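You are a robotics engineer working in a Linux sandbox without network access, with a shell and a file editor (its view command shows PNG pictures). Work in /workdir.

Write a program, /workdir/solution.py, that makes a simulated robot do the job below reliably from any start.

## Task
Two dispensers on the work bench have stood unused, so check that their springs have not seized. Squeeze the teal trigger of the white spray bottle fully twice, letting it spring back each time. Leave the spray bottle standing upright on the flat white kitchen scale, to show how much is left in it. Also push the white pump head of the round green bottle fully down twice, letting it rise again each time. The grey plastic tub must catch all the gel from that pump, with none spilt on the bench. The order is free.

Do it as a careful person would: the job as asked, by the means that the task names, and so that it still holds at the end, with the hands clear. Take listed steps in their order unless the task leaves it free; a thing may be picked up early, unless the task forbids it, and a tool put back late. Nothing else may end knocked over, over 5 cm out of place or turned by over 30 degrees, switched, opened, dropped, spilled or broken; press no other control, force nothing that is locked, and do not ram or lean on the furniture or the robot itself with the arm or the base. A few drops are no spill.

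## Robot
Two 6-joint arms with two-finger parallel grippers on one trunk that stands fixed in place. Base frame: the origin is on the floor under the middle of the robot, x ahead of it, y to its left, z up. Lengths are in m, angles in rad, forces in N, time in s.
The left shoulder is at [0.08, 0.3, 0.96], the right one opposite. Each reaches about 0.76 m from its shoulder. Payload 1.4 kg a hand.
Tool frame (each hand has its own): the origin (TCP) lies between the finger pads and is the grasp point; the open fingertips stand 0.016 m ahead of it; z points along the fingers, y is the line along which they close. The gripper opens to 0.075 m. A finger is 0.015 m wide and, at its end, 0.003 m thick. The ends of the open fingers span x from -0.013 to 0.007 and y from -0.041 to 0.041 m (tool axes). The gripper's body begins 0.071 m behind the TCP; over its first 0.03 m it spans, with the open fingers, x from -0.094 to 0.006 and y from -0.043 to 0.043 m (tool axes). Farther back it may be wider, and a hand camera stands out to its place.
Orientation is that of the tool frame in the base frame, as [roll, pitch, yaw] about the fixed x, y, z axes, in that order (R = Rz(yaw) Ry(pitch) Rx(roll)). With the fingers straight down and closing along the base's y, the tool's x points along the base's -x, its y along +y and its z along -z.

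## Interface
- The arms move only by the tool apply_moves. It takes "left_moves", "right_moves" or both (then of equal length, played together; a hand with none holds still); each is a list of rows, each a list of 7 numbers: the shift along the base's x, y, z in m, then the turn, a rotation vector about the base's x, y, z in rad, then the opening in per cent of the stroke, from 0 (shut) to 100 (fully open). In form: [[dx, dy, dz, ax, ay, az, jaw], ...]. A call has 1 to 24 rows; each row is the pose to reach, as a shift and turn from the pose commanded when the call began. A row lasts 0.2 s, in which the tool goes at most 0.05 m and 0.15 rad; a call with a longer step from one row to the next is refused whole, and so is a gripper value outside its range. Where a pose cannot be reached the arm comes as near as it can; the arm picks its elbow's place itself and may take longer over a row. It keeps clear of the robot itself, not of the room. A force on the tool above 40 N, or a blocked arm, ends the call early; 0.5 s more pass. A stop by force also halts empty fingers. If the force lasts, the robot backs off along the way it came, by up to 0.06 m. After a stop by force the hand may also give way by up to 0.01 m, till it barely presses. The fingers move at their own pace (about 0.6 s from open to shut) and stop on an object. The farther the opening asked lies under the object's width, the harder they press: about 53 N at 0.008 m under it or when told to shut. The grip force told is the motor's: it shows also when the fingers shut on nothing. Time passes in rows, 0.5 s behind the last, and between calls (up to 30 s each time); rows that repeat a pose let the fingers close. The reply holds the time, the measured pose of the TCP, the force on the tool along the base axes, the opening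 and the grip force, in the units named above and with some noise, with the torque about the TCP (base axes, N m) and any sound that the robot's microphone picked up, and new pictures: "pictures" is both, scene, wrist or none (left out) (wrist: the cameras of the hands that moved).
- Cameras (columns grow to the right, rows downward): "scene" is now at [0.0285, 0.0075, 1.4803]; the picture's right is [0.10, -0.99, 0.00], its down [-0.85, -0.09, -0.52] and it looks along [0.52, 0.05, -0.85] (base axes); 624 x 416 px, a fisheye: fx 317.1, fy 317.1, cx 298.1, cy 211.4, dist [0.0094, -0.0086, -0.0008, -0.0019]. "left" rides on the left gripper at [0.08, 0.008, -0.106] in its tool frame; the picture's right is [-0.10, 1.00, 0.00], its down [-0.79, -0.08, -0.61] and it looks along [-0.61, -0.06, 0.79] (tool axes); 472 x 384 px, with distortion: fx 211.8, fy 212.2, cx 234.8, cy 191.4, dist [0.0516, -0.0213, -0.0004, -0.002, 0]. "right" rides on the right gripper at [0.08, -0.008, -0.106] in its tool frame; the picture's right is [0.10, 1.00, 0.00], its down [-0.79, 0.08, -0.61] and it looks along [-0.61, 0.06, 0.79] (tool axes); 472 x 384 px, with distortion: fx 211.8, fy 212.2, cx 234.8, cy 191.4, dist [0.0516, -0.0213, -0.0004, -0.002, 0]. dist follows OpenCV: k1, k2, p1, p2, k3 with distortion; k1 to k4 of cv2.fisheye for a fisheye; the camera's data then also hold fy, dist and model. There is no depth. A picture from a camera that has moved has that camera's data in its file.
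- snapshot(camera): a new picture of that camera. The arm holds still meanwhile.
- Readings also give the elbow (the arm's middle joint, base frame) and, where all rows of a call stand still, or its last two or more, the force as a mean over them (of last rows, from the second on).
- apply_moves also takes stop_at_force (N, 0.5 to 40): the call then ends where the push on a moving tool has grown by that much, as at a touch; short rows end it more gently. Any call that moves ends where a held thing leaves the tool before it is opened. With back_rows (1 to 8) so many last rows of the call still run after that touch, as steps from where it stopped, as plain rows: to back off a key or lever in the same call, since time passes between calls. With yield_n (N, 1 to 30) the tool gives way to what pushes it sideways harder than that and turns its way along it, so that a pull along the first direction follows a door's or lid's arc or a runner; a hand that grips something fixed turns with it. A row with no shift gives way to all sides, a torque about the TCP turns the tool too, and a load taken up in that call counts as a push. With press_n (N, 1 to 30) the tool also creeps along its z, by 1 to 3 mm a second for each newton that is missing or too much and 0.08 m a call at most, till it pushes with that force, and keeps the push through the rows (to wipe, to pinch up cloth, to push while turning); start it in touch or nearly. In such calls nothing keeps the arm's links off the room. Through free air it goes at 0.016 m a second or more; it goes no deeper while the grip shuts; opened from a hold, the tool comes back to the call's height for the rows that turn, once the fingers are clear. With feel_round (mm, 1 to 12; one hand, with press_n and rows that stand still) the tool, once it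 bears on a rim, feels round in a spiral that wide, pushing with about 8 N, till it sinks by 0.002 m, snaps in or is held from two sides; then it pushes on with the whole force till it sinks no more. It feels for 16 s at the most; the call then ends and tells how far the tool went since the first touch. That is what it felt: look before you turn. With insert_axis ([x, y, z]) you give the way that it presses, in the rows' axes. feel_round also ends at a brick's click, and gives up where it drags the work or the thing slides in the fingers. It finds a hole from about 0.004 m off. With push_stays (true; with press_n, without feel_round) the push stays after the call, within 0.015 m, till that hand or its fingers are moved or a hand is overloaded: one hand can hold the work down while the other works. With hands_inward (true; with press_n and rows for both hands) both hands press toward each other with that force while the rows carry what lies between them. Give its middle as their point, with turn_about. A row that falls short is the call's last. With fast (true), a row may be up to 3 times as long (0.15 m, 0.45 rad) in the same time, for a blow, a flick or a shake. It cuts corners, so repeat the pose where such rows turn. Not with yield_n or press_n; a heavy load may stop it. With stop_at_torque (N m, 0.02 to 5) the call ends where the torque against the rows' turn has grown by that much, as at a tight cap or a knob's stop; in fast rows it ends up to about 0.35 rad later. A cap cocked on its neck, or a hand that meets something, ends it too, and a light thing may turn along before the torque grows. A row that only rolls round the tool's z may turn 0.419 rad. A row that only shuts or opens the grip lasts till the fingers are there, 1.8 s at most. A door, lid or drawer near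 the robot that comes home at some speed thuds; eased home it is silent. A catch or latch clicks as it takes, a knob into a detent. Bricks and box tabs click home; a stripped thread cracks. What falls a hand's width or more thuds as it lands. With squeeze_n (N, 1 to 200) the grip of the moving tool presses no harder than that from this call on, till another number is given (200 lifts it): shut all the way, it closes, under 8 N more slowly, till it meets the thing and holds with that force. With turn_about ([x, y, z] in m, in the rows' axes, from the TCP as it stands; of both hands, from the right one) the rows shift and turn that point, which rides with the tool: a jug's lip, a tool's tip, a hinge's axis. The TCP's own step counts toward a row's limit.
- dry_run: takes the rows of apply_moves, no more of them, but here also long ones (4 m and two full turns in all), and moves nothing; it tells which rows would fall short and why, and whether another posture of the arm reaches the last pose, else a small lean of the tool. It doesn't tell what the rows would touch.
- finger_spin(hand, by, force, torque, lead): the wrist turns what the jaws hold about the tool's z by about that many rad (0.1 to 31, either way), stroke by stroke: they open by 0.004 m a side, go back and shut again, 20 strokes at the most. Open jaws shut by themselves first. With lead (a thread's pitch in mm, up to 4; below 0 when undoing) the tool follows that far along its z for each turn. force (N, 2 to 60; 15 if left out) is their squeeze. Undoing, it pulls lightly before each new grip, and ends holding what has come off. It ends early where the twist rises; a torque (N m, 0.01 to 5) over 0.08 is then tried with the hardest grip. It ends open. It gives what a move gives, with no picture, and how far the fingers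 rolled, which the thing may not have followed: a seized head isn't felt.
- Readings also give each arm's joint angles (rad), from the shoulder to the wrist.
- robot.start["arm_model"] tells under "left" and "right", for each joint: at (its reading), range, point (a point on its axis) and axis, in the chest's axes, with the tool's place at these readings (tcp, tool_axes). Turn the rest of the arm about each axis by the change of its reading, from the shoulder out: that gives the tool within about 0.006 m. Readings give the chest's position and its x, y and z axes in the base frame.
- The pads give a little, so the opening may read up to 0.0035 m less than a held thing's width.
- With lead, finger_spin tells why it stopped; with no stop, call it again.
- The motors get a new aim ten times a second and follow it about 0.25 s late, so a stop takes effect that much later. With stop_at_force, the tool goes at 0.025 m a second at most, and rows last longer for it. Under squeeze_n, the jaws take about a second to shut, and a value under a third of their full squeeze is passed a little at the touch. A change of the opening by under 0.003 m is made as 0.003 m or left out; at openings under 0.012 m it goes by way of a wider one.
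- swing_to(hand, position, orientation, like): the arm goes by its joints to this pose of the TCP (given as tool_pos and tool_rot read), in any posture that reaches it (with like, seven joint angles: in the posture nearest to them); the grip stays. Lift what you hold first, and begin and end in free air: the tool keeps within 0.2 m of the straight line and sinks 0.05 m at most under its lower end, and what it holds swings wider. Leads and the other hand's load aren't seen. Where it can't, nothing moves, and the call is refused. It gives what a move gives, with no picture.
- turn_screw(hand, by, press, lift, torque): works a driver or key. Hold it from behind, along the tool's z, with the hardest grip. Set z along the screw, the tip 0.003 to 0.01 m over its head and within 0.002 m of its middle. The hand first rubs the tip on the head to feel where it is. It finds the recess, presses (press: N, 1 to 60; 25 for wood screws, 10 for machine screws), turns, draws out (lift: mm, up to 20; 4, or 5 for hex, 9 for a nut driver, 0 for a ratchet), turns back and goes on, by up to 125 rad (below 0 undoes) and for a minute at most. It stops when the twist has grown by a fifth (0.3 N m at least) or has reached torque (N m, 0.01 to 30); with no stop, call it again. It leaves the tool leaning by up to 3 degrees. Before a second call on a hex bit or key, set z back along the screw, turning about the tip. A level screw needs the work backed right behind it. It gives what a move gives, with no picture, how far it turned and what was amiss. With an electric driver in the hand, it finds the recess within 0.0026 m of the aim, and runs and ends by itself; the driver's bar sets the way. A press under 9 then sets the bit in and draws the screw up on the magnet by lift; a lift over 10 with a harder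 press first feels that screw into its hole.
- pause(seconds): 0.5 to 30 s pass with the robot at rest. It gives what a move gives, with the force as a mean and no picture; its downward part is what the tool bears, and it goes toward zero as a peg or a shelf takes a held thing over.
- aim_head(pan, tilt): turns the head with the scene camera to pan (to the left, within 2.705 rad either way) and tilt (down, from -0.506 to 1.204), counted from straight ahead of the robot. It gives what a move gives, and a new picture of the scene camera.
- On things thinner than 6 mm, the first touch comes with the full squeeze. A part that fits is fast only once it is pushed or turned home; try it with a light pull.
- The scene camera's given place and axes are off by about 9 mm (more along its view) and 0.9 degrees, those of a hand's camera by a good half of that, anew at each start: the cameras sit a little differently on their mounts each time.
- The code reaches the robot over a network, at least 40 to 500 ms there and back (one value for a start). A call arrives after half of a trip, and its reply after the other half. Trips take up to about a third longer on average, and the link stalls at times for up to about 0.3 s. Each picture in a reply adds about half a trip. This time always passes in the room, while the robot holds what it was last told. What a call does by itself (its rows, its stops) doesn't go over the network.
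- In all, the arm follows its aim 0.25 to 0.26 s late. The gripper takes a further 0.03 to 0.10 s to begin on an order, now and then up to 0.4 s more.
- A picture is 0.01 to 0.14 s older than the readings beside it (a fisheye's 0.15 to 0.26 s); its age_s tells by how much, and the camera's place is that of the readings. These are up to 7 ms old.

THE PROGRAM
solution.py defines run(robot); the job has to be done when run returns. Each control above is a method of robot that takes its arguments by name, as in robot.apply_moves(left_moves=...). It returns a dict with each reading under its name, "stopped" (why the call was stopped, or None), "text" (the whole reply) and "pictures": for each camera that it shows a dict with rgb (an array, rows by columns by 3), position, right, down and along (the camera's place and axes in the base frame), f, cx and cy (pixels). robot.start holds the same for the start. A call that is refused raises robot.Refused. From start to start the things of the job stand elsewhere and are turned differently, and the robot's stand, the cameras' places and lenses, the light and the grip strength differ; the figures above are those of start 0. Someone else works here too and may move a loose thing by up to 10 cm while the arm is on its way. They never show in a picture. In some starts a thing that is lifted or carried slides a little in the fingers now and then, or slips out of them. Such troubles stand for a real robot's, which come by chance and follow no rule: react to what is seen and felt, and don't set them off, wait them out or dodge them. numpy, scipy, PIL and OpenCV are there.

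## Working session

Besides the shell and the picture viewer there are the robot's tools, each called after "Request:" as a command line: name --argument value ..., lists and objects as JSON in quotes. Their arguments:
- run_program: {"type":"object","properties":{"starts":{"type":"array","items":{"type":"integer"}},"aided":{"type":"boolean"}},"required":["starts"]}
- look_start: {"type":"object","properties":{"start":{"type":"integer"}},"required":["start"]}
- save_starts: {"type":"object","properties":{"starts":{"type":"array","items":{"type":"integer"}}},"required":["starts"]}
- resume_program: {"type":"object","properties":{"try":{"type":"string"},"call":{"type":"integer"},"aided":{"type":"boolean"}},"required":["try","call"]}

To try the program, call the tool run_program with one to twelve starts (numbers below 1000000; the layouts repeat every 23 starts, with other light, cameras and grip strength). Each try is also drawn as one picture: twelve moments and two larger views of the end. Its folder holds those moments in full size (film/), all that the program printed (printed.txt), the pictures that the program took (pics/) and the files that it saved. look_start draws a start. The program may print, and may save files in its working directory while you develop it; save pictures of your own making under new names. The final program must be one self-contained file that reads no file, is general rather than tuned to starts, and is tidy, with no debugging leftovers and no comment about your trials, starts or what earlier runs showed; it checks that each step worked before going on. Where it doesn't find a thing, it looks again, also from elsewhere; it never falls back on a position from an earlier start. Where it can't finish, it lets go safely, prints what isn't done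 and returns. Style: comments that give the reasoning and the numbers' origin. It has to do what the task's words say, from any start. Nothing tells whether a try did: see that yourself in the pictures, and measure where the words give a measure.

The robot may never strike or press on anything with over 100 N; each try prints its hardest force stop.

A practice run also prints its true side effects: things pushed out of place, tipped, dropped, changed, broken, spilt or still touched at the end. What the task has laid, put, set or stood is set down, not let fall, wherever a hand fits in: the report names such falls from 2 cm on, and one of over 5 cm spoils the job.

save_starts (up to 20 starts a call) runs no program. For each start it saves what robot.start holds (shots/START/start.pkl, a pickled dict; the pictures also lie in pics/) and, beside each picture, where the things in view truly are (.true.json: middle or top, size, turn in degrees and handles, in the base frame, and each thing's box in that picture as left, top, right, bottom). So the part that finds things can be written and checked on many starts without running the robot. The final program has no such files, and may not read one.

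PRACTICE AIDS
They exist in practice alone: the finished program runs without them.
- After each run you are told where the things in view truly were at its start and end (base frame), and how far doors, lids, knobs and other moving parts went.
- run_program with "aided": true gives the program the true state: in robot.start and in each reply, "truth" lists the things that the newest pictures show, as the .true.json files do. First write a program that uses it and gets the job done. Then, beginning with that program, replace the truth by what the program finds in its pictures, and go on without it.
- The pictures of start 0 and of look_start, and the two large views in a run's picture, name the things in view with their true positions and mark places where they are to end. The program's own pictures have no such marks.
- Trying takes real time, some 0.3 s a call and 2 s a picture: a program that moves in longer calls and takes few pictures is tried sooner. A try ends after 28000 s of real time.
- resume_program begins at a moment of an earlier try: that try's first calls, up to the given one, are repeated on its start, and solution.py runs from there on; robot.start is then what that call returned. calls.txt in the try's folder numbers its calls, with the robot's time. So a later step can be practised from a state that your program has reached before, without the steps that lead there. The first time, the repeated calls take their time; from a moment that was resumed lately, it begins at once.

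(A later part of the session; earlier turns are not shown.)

Request:
run_program --starts '[530,531,532,533,534,535,536,537,538,539,540,541]' --aided false

```text
start 530: the program ran to its end; ended at 191 s after 148 calls; force stops 0; side effects: none; picture: runs/068_start530/film.png
truly, at the start (base frame, m): spray bottle middle [0.511, 0.033, 0.995], turned 171.0 degrees; kitchen scale pan top [0.598, 0.26, 0.878], turned -90.0 degrees; stain gel pump middle [0.642, -0.15, 1.038], slid to -0.0 (shut 0.0, open 0.013); kitchen scale middle [0.58, 0.26, 0.869], turned -90.0 degrees; drip tub middle [0.62, -0.2, 0.91], turned 90.0 degrees; stain gel pump bottle middle [0.62, -0.15, 0.934], turned 90.0 degrees; sponge middle [0.75, 0.32, 0.876]; soap end middle [0.78, 0.13, 0.867], turned 60.0 degrees; face cloth middle [0.58, 0.679, 0.863], its own corners [[0.671, 0.572, 0.863], [0.688, 0.768, 0.863], [0.492, 0.783, 0.863], [0.472, 0.59, 0.864]], 100% lying open
truly, at the end (base frame, m): spray bottle trigger middle [0.616, 0.229, 1.103], turned to -0.0 degrees (shut 0.0, open 20.0); spray bottle middle [0.598, 0.261, 1.013], turned 119.0 degrees; kitchen scale pan top [0.598, 0.26, 0.878], turned -90.0 degrees; stain gel pump middle [0.641, -0.15, 1.038], slid to -0.0 (shut 0.0, open 0.013); kitchen scale middle [0.58, 0.26, 0.869], turned -90.0 degrees; drip tub middle [0.62, -0.2, 0.91], turned 90.0 degrees; stain gel pump bottle middle [0.619, -0.15, 0.934], turned 90.0 degrees
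truly, parts that move: stain gel pump slides from 0 (shut) to 13 (open) mm: -0 at the start, -0 to 12.9 on the way, -0 at the end; spray bottle trigger turns from 0 (shut) to 20 (open) degrees: -0 at the start, -0 to 20 on the way, -0 at the end; bobble remover switch turns from 0 (shut) to 50 (open) degrees: -0 at the start, -0 to -0 on the way, -0 at the end
done

start 531: the program ran to its end; ended at 171 s after 123 calls; force stops 0; side effects: none; picture: runs/068_start531/film.png
truly, at the start (base frame, m): spray bottle trigger middle [0.6, 0.067, 1.085], turned to -0.0 degrees (shut 0.0, open 20.0); spray bottle middle [0.582, 0.099, 0.995], turned 119.0 degrees; kitchen scale pan top [0.498, 0.26, 0.878], turned -90.0 degrees; stain gel pump middle [0.542, -0.15, 1.038], slid to -0.0 (shut 0.0, open 0.013); kitchen scale tare button middle [0.394, 0.205, 0.879], slid to -0.0 (shut 0.0, open 0.002); drip tub middle [0.52, -0.2, 0.91], turned 90.0 degrees; kitchen scale middle [0.48, 0.26, 0.869], turned -90.0 degrees; stain gel pump bottle middle [0.52, -0.15, 0.934], turned 90.0 degrees; sponge middle [0.65, 0.32, 0.876]; rubber stamp middle [0.67, -0.56, 0.899], turned -90.0 degrees; face cloth middle [0.48, 0.679, 0.863], its own corners [[0.571, 0.572, 0.863], [0.588, 0.768, 0.863], [0.392, 0.783, 0.863], [0.372, 0.59, 0.864]], 100% lying open; knitted wool mat middle [0.828, -0.228, 0.863], its own corners [[0.919, -0.325, 0.863], [0.911, -0.128, 0.863], [0.742, -0.133, 0.863], [0.75, -0.33, 0.863]], 100% lying open; button blank dish middle [0.81, -0.44, 0.867], turned -90.0 degrees
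truly, at the end (base frame, m): spray bottle trigger middle [0.522, 0.226, 1.103], turned to -0.0 degrees (shut 0.0, open 20.0); spray bottle middle [0.499, 0.255, 1.013], turned 128.0 degrees; kitchen scale pan top [0.498, 0.26, 0.878], turned -90.0 degrees; stain gel pump middle [0.542, -0.15, 1.038], slid to -0.0 (shut 0.0, open 0.013); kitchen scale middle [0.48, 0.26, 0.869], turned -90.0 degrees; stain gel pump bottle middle [0.52, -0.15, 0.934], turned 90.0 degrees; drip tub middle [0.52, -0.2, 0.91], turned 90.0 degrees; sponge middle [0.65, 0.32, 0.876]; docket pad middle [0.67, -0.42, 0.864], turned -90.0 degrees; face cloth middle [0.48, 0.679, 0.863], its own corners [[0.571, 0.572, 0.863], [0.588, 0.768, 0.863], [0.392, 0.783, 0.863], [0.372, 0.59, 0.864]], 100% lying open
truly, parts that move: spray bottle trigger turns from 0 (shut) to 20 (open) degrees: -0 at the start, -0 to 20 on the way, -0 at the end; stain gel pump slides from 0 (shut) to 13 (open) mm: -0 at the start, -0 to 13 on the way, -0 at the end; kitchen scale tare button slides from 0 (shut) to 2 (open) mm: -0 at the start, -0 to -0 on the way, -0 at the end; bobble remover switch turns from 0 (shut) to 50 (open) degrees: -0 at the start, -0 to -0 on the way, -0 at the end; soap mill pusher lid turns from 0 (shut) to 100 (open) degrees: -0 at the start, -0 to -0 on the way, -0 at the end
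done

start 532: the program ran to its end; ended at 162 s after 127 calls; force stops 0; side effects: none; picture: runs/068_start532/film.png
truly, at the start (base frame, m): spray bottle middle [0.47, 0.119, 0.995], turned 163.0 degrees; kitchen scale pan top [0.548, 0.26, 0.878], turned -90.0 degrees; stain gel pump middle [0.592, -0.15, 1.038], slid to -0.0 (shut 0.0, open 0.013); kitchen scale middle [0.53, 0.26, 0.869], turned -90.0 degrees; drip tub middle [0.57, -0.2, 0.91], turned 90.0 degrees; sponge middle [0.7, 0.32, 0.876]; stain gel pump bottle middle [0.57, -0.15, 0.934], turned 90.0 degrees; soap end middle [0.73, 0.13, 0.867], turned 60.0 degrees; face cloth middle [0.53, 0.679, 0.863], its own corners [[0.621, 0.572, 0.863], [0.638, 0.768, 0.863], [0.442, 0.783, 0.863], [0.422, 0.59, 0.864]], 100% lying open; enamel bowl middle [0.82, 0.23, 0.888], turned 90.0 degrees; docket pad middle [0.72, -0.42, 0.864], turned -90.0 degrees; soap end middle [0.76, 0.06, 0.863], turned 110.0 degrees; dosing cup middle [0.82, 0.4, 0.898], turned -90.0 degrees
truly, at the end (base frame, m): spray bottle trigger middle [0.567, 0.228, 1.103], turned to -0.0 degrees (shut 0.0, open 20.0); spray bottle middle [0.547, 0.259, 1.013], turned 122.0 degrees; kitchen scale pan top [0.548, 0.26, 0.878], turned -90.0 degrees; stain gel pump middle [0.592, -0.15, 1.038], slid to -0.0 (shut 0.0, open 0.013); kitchen scale middle [0.53, 0.26, 0.869], turned -90.0 degrees; stain gel pump bottle middle [0.57, -0.15, 0.934], turned 90.0 degrees; drip tub middle [0.57, -0.2, 0.91], turned 90.0 degrees; sponge middle [0.7, 0.32, 0.876]
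truly, parts that move: stain gel pump slides from 0 (shut) to 13 (open) mm: -0 at the start, -0 to 13 on the way, -0 at the end; spray bottle trigger turns from 0 (shut) to 20 (open) degrees: -0 at the start, -0 to 20 on the way, -0 at the end; kitchen scale tare button slides from 0 (shut) to 2 (open) mm: -0 at the start, -0 to -0 on the way, -0 at the end; bobble remover switch turns from 0 (shut) to 50 (open) degrees: -0 at the start, -0 to -0 on the way, -0 at the end
done

start 533: the program ran to its end; ended at 236 s after 163 calls; force stops 0; side effects: none; picture: runs/068_start533/film.png
truly, at the start (base frame, m): spray bottle trigger middle [0.552, 0.019, 1.085], turned to -0.0 degrees (shut 0.0, open 20.0); spray bottle middle [0.532, 0.05, 0.995], turned 123.0 degrees; kitchen scale pan top [0.598, 0.21, 0.878], turned -90.0 degrees; stain gel pump middle [0.642, -0.2, 1.038], slid to -0.0 (shut 0.0, open 0.013); kitchen scale middle [0.58, 0.21, 0.869], turned -90.0 degrees; drip tub middle [0.62, -0.25, 0.91], turned 90.0 degrees; stain gel pump bottle middle [0.62, -0.2, 0.934], turned 90.0 degrees; sponge middle [0.75, 0.27, 0.876]; face cloth middle [0.58, 0.629, 0.863], its own corners [[0.671, 0.522, 0.863], [0.688, 0.718, 0.863], [0.492, 0.733, 0.863], [0.472, 0.54, 0.864]], 100% lying open
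truly, at the end (base frame, m): spray bottle trigger middle [0.602, 0.177, 1.103], turned to -0.0 degrees (shut 0.0, open 20.0); spray bottle middle [0.587, 0.21, 1.013], turned 115.0 degrees; stain gel pump middle [0.642, -0.2, 1.038], slid to -0.0 (shut 0.0, open 0.013); kitchen scale middle [0.58, 0.212, 0.869], turned -90.0 degrees; stain gel pump bottle middle [0.62, -0.2, 0.934], turned 90.0 degrees; drip tub middle [0.62, -0.25, 0.91], turned 90.0 degrees
truly, parts that move: spray bottle trigger turns from 0 (shut) to 20 (open) degrees: -0 at the start, -0 to 20 on the way, -0 at the end; stain gel pump slides from 0 (shut) to 13 (open) mm: -0 at the start, -0 to 13 on the way, -0 at the end; kitchen scale tare button slides from 0 (shut) to 2 (open) mm: -0 at the start, -0 to -0 on the way, -0 at the end; bobble remover switch turns from 0 (shut) to 50 (open) degrees: -0 at the start, -0 to -0 on the way, -0 at the end
setback: the spray bottle slides in the fingers
done

start 534: the program ran to its end; ended at 183 s after 135 calls; force stops 0; side effects: none; picture: runs/068_start534/film.png
truly, at the start (base frame, m): spray bottle trigger middle [0.451, -0.029, 1.085], turned to -0.0 degrees (shut 0.0, open 20.0); spray bottle middle [0.448, 0.008, 0.995], turned 95.0 degrees; kitchen scale pan top [0.548, 0.21, 0.878], turned -90.0 degrees; stain gel pump middle [0.592, -0.2, 1.038], slid to -0.0 (shut 0.0, open 0.013); kitchen scale tare button middle [0.444, 0.155, 0.879], slid to -0.0 (shut 0.0, open 0.002); kitchen scale middle [0.53, 0.21, 0.869], turned -90.0 degrees; drip tub middle [0.57, -0.25, 0.91], turned 90.0 degrees; stain gel pump bottle middle [0.57, -0.2, 0.934], turned 90.0 degrees; sponge middle [0.7, 0.27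, 0.876]; face cloth middle [0.53, 0.629, 0.863], its own corners [[0.621, 0.522, 0.863], [0.638, 0.718, 0.863], [0.442, 0.733, 0.863], [0.422, 0.54, 0.864]], 100% lying open; soap end middle [0.73, 0.08, 0.867], turned 60.0 degrees; dosing cup middle [0.82, 0.35, 0.898], turned -90.0 degrees; enamel bowl middle [0.82, 0.18, 0.888], turned 90.0 degrees; stirring paddle middle [0.72, 0.6, 0.865], turned 110.0 degrees; docket pad middle [0.72, -0.47, 0.864], turned -90.0 degrees
truly, at the end (base frame, m): spray bottle trigger middle [0.557, 0.179, 1.103], turned to -0.0 degrees (shut 0.0, open 20.0); spray bottle middle [0.542, 0.212, 1.013], turned 114.0 degrees; stain gel pump middle [0.592, -0.2, 1.038], slid to -0.0 (shut 0.0, open 0.013); kitchen scale middle [0.53, 0.21, 0.869], turned -90.0 degrees; stain gel pump bottle middle [0.57, -0.2, 0.934], turned 90.0 degrees; drip tub middle [0.57, -0.25, 0.91], turned 90.0 degrees; sponge middle [0.7, 0.27, 0.876]; face cloth middle [0.53, 0.629, 0.863], its own corners [[0.621, 0.522, 0.863], [0.638, 0.718, 0.863], [0.442, 0.733, 0.863], [0.422, 0.54, 0.864]], 100% lying open
truly, parts that move: spray bottle trigger turns from 0 (shut) to 20 (open) degrees: -0 at the start, -0 to 20 on the way, -0 at the end; stain gel pump slides from 0 (shut) to 13 (open) mm: -0 at the start, -0 to 13 on the way, -0 at the end; kitchen scale tare button slides from 0 (shut) to 2 (open) mm: -0 at the start, -0 to -0 on the way, -0 at the end; bobble remover switch turns from 0 (shut) to 50 (open) degrees: -0 at the start, -0 to -0 on the way, -0 at the end
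done

start 535: the program ran to its end; ended at 158 s after 126 calls; force stops 0; side effects: none; picture: runs/068_start535/film.png
truly, at the start (base frame, m): spray bottle trigger middle [0.55, 0.01, 1.085], turned to -0.0 degrees (shut 0.0, open 20.0); spray bottle middle [0.563, 0.045, 0.995], turned 69.0 degrees; kitchen scale pan top [0.548, 0.26, 0.878], turned -90.0 degrees; stain gel pump middle [0.592, -0.15, 1.038], slid to -0.0 (shut 0.0, open 0.013); kitchen scale middle [0.53, 0.26, 0.869], turned -90.0 degrees; drip tub middle [0.57, -0.2, 0.91], turned 90.0 degrees; sponge middle [0.7, 0.32, 0.876]; stain gel pump bottle middle [0.57, -0.15, 0.934], turned 90.0 degrees; soap end middle [0.73, 0.13, 0.867], turned 60.0 degrees; enamel bowl middle [0.82, 0.23, 0.888], turned 90.0 degrees; docket pad middle [0.72, -0.42, 0.864], turned -90.0 degrees; dosing cup middle [0.82, 0.4, 0.898], turned -90.0 degrees; soap end middle [0.76, 0.06, 0.863], turned 110.0 degrees
truly, at the end (base frame, m): spray bottle trigger middle [0.513, 0.233, 1.103], turned to -0.0 degrees (shut 0.0, open 20.0); spray bottle middle [0.541, 0.256, 1.013], turned 39.0 degrees; stain gel pump middle [0.592, -0.15, 1.038], slid to -0.0 (shut 0.0, open 0.013); kitchen scale middle [0.53, 0.26, 0.869], turned -90.0 degrees; stain gel pump bottle middle [0.57, -0.15, 0.934], turned 90.0 degrees; drip tub middle [0.57, -0.2, 0.91], turned 90.0 degrees; sponge middle [0.7, 0.32, 0.876]
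truly, parts that move: spray bottle trigger turns from 0 (shut) to 20 (open) degrees: -0 at the start, -0 to 20 on the way, -0 at the end; stain gel pump slides from 0 (shut) to 13 (open) mm: -0 at the start, -0 to 13 on the way, -0 at the end; kitchen scale tare button slides from 0 (shut) to 2 (open) mm: -0 at the start, -0 to -0 on the way, -0 at the end; bobble remover switch turns from 0 (shut) to 50 (open) degrees: -0 at the start, -0 to -0 on the way, -0 at the end
done

start 536: the program ran to its end; ended at 177 s after 131 calls; force stops 0; side effects: none; picture: runs/068_start536/film.png
truly, at the start (base frame, m): spray bottle middle [0.533, 0.075, 0.995], turned 175.0 degrees; stain gel pump middle [0.592, -0.1, 1.038], slid to -0.0 (shut 0.0, open 0.013); kitchen scale tare button middle [0.444, 0.255, 0.879], slid to -0.0 (shut 0.0, open 0.002); kitchen scale middle [0.53, 0.31, 0.869], turned -90.0 degrees; drip tub middle [0.57, -0.15, 0.91], turned 90.0 degrees; sponge middle [0.7, 0.37, 0.876]; stain gel pump bottle middle [0.57, -0.1, 0.934], turned 90.0 degrees; soap end middle [0.73, 0.18, 0.867], turned 60.0 degrees; docket pad middle [0.72, -0.37, 0.864], turned -90.0 degrees; enamel bowl middle [0.82, 0.28, 0.888], turned 90.0 degrees; dosing cup middle [0.82, 0.45, 0.898], turned -90.0 degrees; face cloth middle [0.53, 0.729, 0.863], its own corners [[0.621, 0.622, 0.863], [0.638, 0.818, 0.863], [0.442, 0.833, 0.863], [0.422, 0.64, 0.864]], 100% lying open
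truly, at the end (base frame, m): spray bottle trigger middle [0.57, 0.276, 1.103], turned to -0.0 degrees (shut 0.0, open 20.0); spray bottle middle [0.548, 0.305, 1.013], turned 127.0 degrees; kitchen scale pan top [0.548, 0.31, 0.878], turned -90.0 degrees; stain gel pump middle [0.592, -0.1, 1.038], slid to -0.0 (shut 0.0, open 0.013); kitchen scale middle [0.53, 0.31, 0.869], turned -90.0 degrees; drip tub middle [0.57, -0.15, 0.91], turned 90.0 degrees; stain gel pump bottle middle [0.57, -0.1, 0.934], turned 90.0 degrees; sponge middle [0.7, 0.37, 0.876]
truly, parts that move: stain gel pump slides from 0 (shut) to 13 (open) mm: -0 at the start, -0 to 13 on the way, -0 at the end; kitchen scale tare button slides from 0 (shut) to 2 (open) mm: -0 at the start, -0 to -0 on the way, -0 at the end; spray bottle trigger turns from 0 (shut) to 20 (open) degrees: -0 at the start, -0 to 20 on the way, -0 at the end; bobble remover switch turns from 0 (shut) to 50 (open) degrees: -0 at the start, -0 to -0 on the way, -0 at the end
done

start 537: the program ran to its end; ended at 190 s after 127 calls; force stops 0; side effects: none; picture: runs/068_start537/film.png
truly, at the start (base frame, m): spray bottle trigger middle [0.657, 0.065, 1.085], turned to -0.0 degrees (shut 0.0, open 20.0); spray bottle middle [0.634, 0.093, 0.995], turned 130.0 degrees; kitchen scale pan top [0.548, 0.26, 0.878], turned -90.0 degrees; stain gel pump middle [0.592, -0.15, 1.038], slid to -0.0 (shut 0.0, open 0.013); kitchen scale middle [0.53, 0.26, 0.869], turned -90.0 degrees; drip tub middle [0.57, -0.2, 0.91], turned 90.0 degrees; sponge middle [0.7, 0.32, 0.876]; stain gel pump bottle middle [0.57, -0.15, 0.934], turned 90.0 degrees; enamel bowl middle [0.82, 0.23,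 0.888], turned 90.0 degrees; docket pad middle [0.72, -0.42, 0.864], turned -90.0 degrees; dosing cup middle [0.82, 0.4, 0.898], turned -90.0 degrees
truly, at the end (base frame, m): spray bottle trigger middle [0.56, 0.231, 1.103], turned to -0.0 degrees (shut 0.0, open 20.0); spray bottle middle [0.543, 0.263, 1.013], turned 117.0 degrees; kitchen scale pan top [0.548, 0.26, 0.878], turned -90.0 degrees; stain gel pump middle [0.592, -0.15, 1.038], slid to -0.0 (shut 0.0, open 0.013); kitchen scale middle [0.53, 0.26, 0.869], turned -90.0 degrees; stain gel pump bottle middle [0.57, -0.15, 0.934], turned 90.0 degrees; drip tub middle [0.57, -0.2, 0.91], turned 90.0 degrees; sponge middle [0.7, 0.32, 0.876]
truly, parts that move: spray bottle trigger turns from 0 (shut) to 20 (open) degrees: -0 at the start, -0 to 20 on the way, -0 at the end; stain gel pump slides from 0 (shut) to 13 (open) mm: -0 at the start, -0 to 13 on the way, -0 at the end; kitchen scale tare button slides from 0 (shut) to 2 (open) mm: -0 at the start, -0 to -0 on the way, -0 at the end; bobble remover switch turns from 0 (shut) to 50 (open) degrees: -0 at the start, -0 to -0 on the way, -0 at the end; soap mill pusher lid turns from 0 (shut) to 100 (open) degrees: -0 at the start, -0 to -0 on the way, -0 at the end
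done

start 538: the program ran to its end; ended at 174 s after 116 calls; force stops 0; side effects: none; picture: runs/068_start538/film.png
truly, at the start (base frame, m): spray bottle trigger middle [0.649, 0.017, 1.085], turned to -0.0 degrees (shut 0.0, open 20.0); spray bottle middle [0.622, 0.042, 0.995], turned 137.0 degrees; kitchen scale pan top [0.598, 0.21, 0.878], turned -90.0 degrees; stain gel pump middle [0.642, -0.2, 1.038], slid to -0.0 (shut 0.0, open 0.013); kitchen scale middle [0.58, 0.21, 0.869], turned -90.0 degrees; drip tub middle [0.62, -0.25, 0.91], turned 90.0 degrees; stain gel pump bottle middle [0.62, -0.2, 0.934], turned 90.0 degrees; sponge middle [0.75, 0.27, 0.876]; face cloth middle [0.58, 0.629, 0.863], its own corners [[0.671, 0.522, 0.863], [0.688, 0.718, 0.863], [0.492, 0.733, 0.863], [0.472, 0.54, 0.864]], 100% lying open; soap end middle [0.78, 0.08, 0.867], turned 60.0 degrees
truly, at the end (base frame, m): spray bottle trigger middle [0.6, 0.176, 1.103], turned to -0.0 degrees (shut 0.0, open 20.0); spray bottle middle [0.59, 0.211, 1.013], turned 106.0 degrees; stain gel pump middle [0.642, -0.2, 1.038], slid to -0.0 (shut 0.0, open 0.013); stain gel pump bottle middle [0.62, -0.2, 0.934], turned 90.0 degrees; drip tub middle [0.62, -0.25, 0.91], turned 90.0 degrees; kitchen scale middle [0.58, 0.21, 0.869], turned -90.0 degrees
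truly, parts that move: spray bottle trigger turns from 0 (shut) to 20 (open) degrees: -0 at the start, -0 to 20 on the way, -0 at the end; stain gel pump slides from 0 (shut) to 13 (open) mm: -0 at the start, -0 to 13 on the way, -0 at the end; kitchen scale tare button slides from 0 (shut) to 2 (open) mm: -0 at the start, -0 to -0 on the way, -0 at the end; bobble remover switch turns from 0 (shut) to 50 (open) degrees: -0 at the start, -0 to -0 on the way, -0 at the end
done

start 539: the program ran to its end; ended at 192 s after 126 calls; force stops 0; side effects: none; picture: runs/068_start539/film.png
truly, at the start (base frame, m): spray bottle trigger middle [0.416, 0.002, 1.085], turned to -0.0 degrees (shut 0.0, open 20.0); spray bottle middle [0.445, 0.024, 0.995], turned 38.0 degrees; kitchen scale pan top [0.498, 0.21, 0.878], turned -90.0 degrees; stain gel pump middle [0.542, -0.2, 1.038], slid to -0.0 (shut 0.0, open 0.013); kitchen scale tare button middle [0.394, 0.155, 0.879], slid to -0.0 (shut 0.0, open 0.002); kitchen scale middle [0.48, 0.21, 0.869], turned -90.0 degrees; sponge middle [0.65, 0.27, 0.876]; drip tub middle [0.52, -0.25, 0.91], turned 90.0 degrees; stain gel pump bottle middle [0.52, -0.2, 0.934], turned 90.0 degrees; face cloth middle [0.48, 0.629, 0.863], its own corners [[0.571, 0.522, 0.863], [0.588, 0.718, 0.863], [0.392, 0.733, 0.863], [0.372, 0.54, 0.864]], 100% lying open
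truly, at the end (base frame, m): spray bottle trigger middle [0.465, 0.196, 1.103], turned to -0.0 degrees (shut 0.0, open 20.0); spray bottle middle [0.498, 0.213, 1.013], turned 28.0 degrees; stain gel pump middle [0.542, -0.2, 1.038], slid to -0.0 (shut 0.0, open 0.013); stain gel pump bottle middle [0.52, -0.2, 0.934], turned 90.0 degrees; kitchen scale middle [0.48, 0.21, 0.869], turned -90.0 degrees; drip tub middle [0.52, -0.25, 0.91], turned 90.0 degrees; sponge middle [0.65, 0.27, 0.876]; face cloth middle [0.48, 0.629, 0.863], its own corners [[0.571, 0.522, 0.863], [0.588, 0.718, 0.863], [0.392, 0.733, 0.863], [0.372, 0.54, 0.864]], 100% lying open; docket pad middle [0.67, -0.47, 0.864], turned -90.0 degrees
truly, parts that move: spray bottle trigger turns from 0 (shut) to 20 (open) degrees: -0 at the start, -0 to 20 on the way, -0 at the end; stain gel pump slides from 0 (shut) to 13 (open) mm: -0 at the start, -0 to 13 on the way, -0 at the end; kitchen scale tare button slides from 0 (shut) to 2 (open) mm: -0 at the start, -0 to -0 on the way, -0 at the end; bobble remover switch turns from 0 (shut) to 50 (open) degrees: -0 at the start, -0 to -0 on the way, -0 at the end
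done

start 540: the program ran to its end; ended at 175 s after 125 calls; force stops 0; side effects: none; picture: runs/068_start540/film.png
truly, at the start (base frame, m): spray bottle trigger middle [0.485, 0.066, 1.085], turned to -0.0 degrees (shut 0.0, open 20.0); spray bottle middle [0.483, 0.103, 0.995], turned 92.0 degrees; kitchen scale pan top [0.598, 0.26, 0.878], turned -90.0 degrees; stain gel pump middle [0.642, -0.15, 1.038], slid to -0.0 (shut 0.0, open 0.013); kitchen scale middle [0.58, 0.26, 0.869], turned -90.0 degrees; drip tub middle [0.62, -0.2, 0.91], turned 90.0 degrees; stain gel pump bottle middle [0.62, -0.15, 0.934], turned 90.0 degrees; sponge middle [0.75, 0.32, 0.876]; face cloth middle [0.58, 0.679, 0.863], its own corners [[0.671, 0.572, 0.863], [0.688, 0.768, 0.863], [0.492, 0.783, 0.863], [0.472, 0.59, 0.864]], 100% lying open
truly, at the end (base frame, m): spray bottle trigger middle [0.569, 0.246, 1.103], turned to -0.0 degrees (shut 0.0, open 20.0); spray bottle middle [0.602, 0.262, 1.013], turned 26.0 degrees; stain gel pump middle [0.642, -0.15, 1.038], slid to -0.0 (shut 0.0, open 0.013); kitchen scale middle [0.58, 0.26, 0.869], turned -90.0 degrees; stain gel pump bottle middle [0.62, -0.15, 0.934], turned 90.0 degrees; drip tub middle [0.62, -0.2, 0.91], turned 90.0 degrees
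truly, parts that move: spray bottle trigger turns from 0 (shut) to 20 (open) degrees: -0 at the start, -0 to 20 on the way, -0 at the end; stain gel pump slides from 0 (shut) to 13 (open) mm: -0 at the start, -0 to 13 on the way, -0 at the end; kitchen scale tare button slides from 0 (shut) to 2 (open) mm: -0 at the start, -0 to -0 on the way, -0 at the end; bobble remover switch turns from 0 (shut) to 50 (open) degrees: -0 at the start, -0 to -0 on the way, -0 at the end
done

start 541: the program ran to its end; ended at 208 s after 141 calls; force stops 0; side effects: none; picture: runs/068_start541/film.png
truly, at the start (base frame, m): spray bottle trigger middle [0.447, 0.091, 1.085], turned to -0.0 degrees (shut 0.0, open 20.0); spray bottle middle [0.474, 0.067, 0.995], turned -42.0 degrees; kitchen scale pan top [0.548, 0.26, 0.878], turned -90.0 degrees; stain gel pump middle [0.592, -0.15, 1.038], slid to -0.0 (shut 0.0, open 0.013); kitchen scale tare button middle [0.444, 0.205, 0.879], slid to -0.0 (shut 0.0, open 0.002); kitchen scale middle [0.53, 0.26, 0.869], turned -90.0 degrees; drip tub middle [0.57, -0.2, 0.91], turned 90.0 degrees; stain gel pump bottle middle [0.57, -0.15, 0.934], turned 90.0 degrees; sponge middle [0.7, 0.32, 0.876]; face cloth middle [0.53, 0.679, 0.863], its own corners [[0.621, 0.572, 0.863], [0.638, 0.768, 0.863], [0.442, 0.783, 0.863], [0.422, 0.59, 0.864]], 100% lying open; docket pad middle [0.72, -0.42, 0.864], turned -90.0 degrees; enamel bowl middle [0.82, 0.23, 0.888], turned 90.0 degrees; dosing cup middle [0.82, 0.4, 0.898], turned -90.0 degrees; soap end middle [0.76, 0.06, 0.863], turned 110.0 degrees
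truly, at the end (base frame, m): spray bottle trigger middle [0.52, 0.302, 1.103], turned to -0.0 degrees (shut 0.0, open 20.0); spray bottle middle [0.54, 0.272, 1.013], turned -56.0 degrees; kitchen scale pan top [0.548, 0.26, 0.878], turned -90.0 degrees; stain gel pump middle [0.592, -0.15, 1.038], slid to -0.0 (shut 0.0, open 0.013); kitchen scale middle [0.53, 0.26, 0.869], turned -90.0 degrees; stain gel pump bottle middle [0.57, -0.15, 0.934], turned 90.0 degrees; drip tub middle [0.57, -0.2, 0.91], turned 90.0 degrees; sponge middle [0.7, 0.32, 0.876]; docket pad middle [0.72, -0.42, 0.864], turned -90.0 degrees
truly, parts that move: spray bottle trigger turns from 0 (shut) to 20 (open) degrees: -0 at the start, -0 to 20 on the way, -0 at the end; stain gel pump slides from 0 (shut) to 13 (open) mm: -0 at the start, -0 to 13 on the way, -0 at the end; kitchen scale tare button slides from 0 (shut) to 2 (open) mm: -0 at the start, -0 to -0 on the way, -0 at the end; bobble remover switch turns from 0 (shut) to 50 (open) degrees: -0 at the start, -0 to -0 on the way, -0 at the end
done
```

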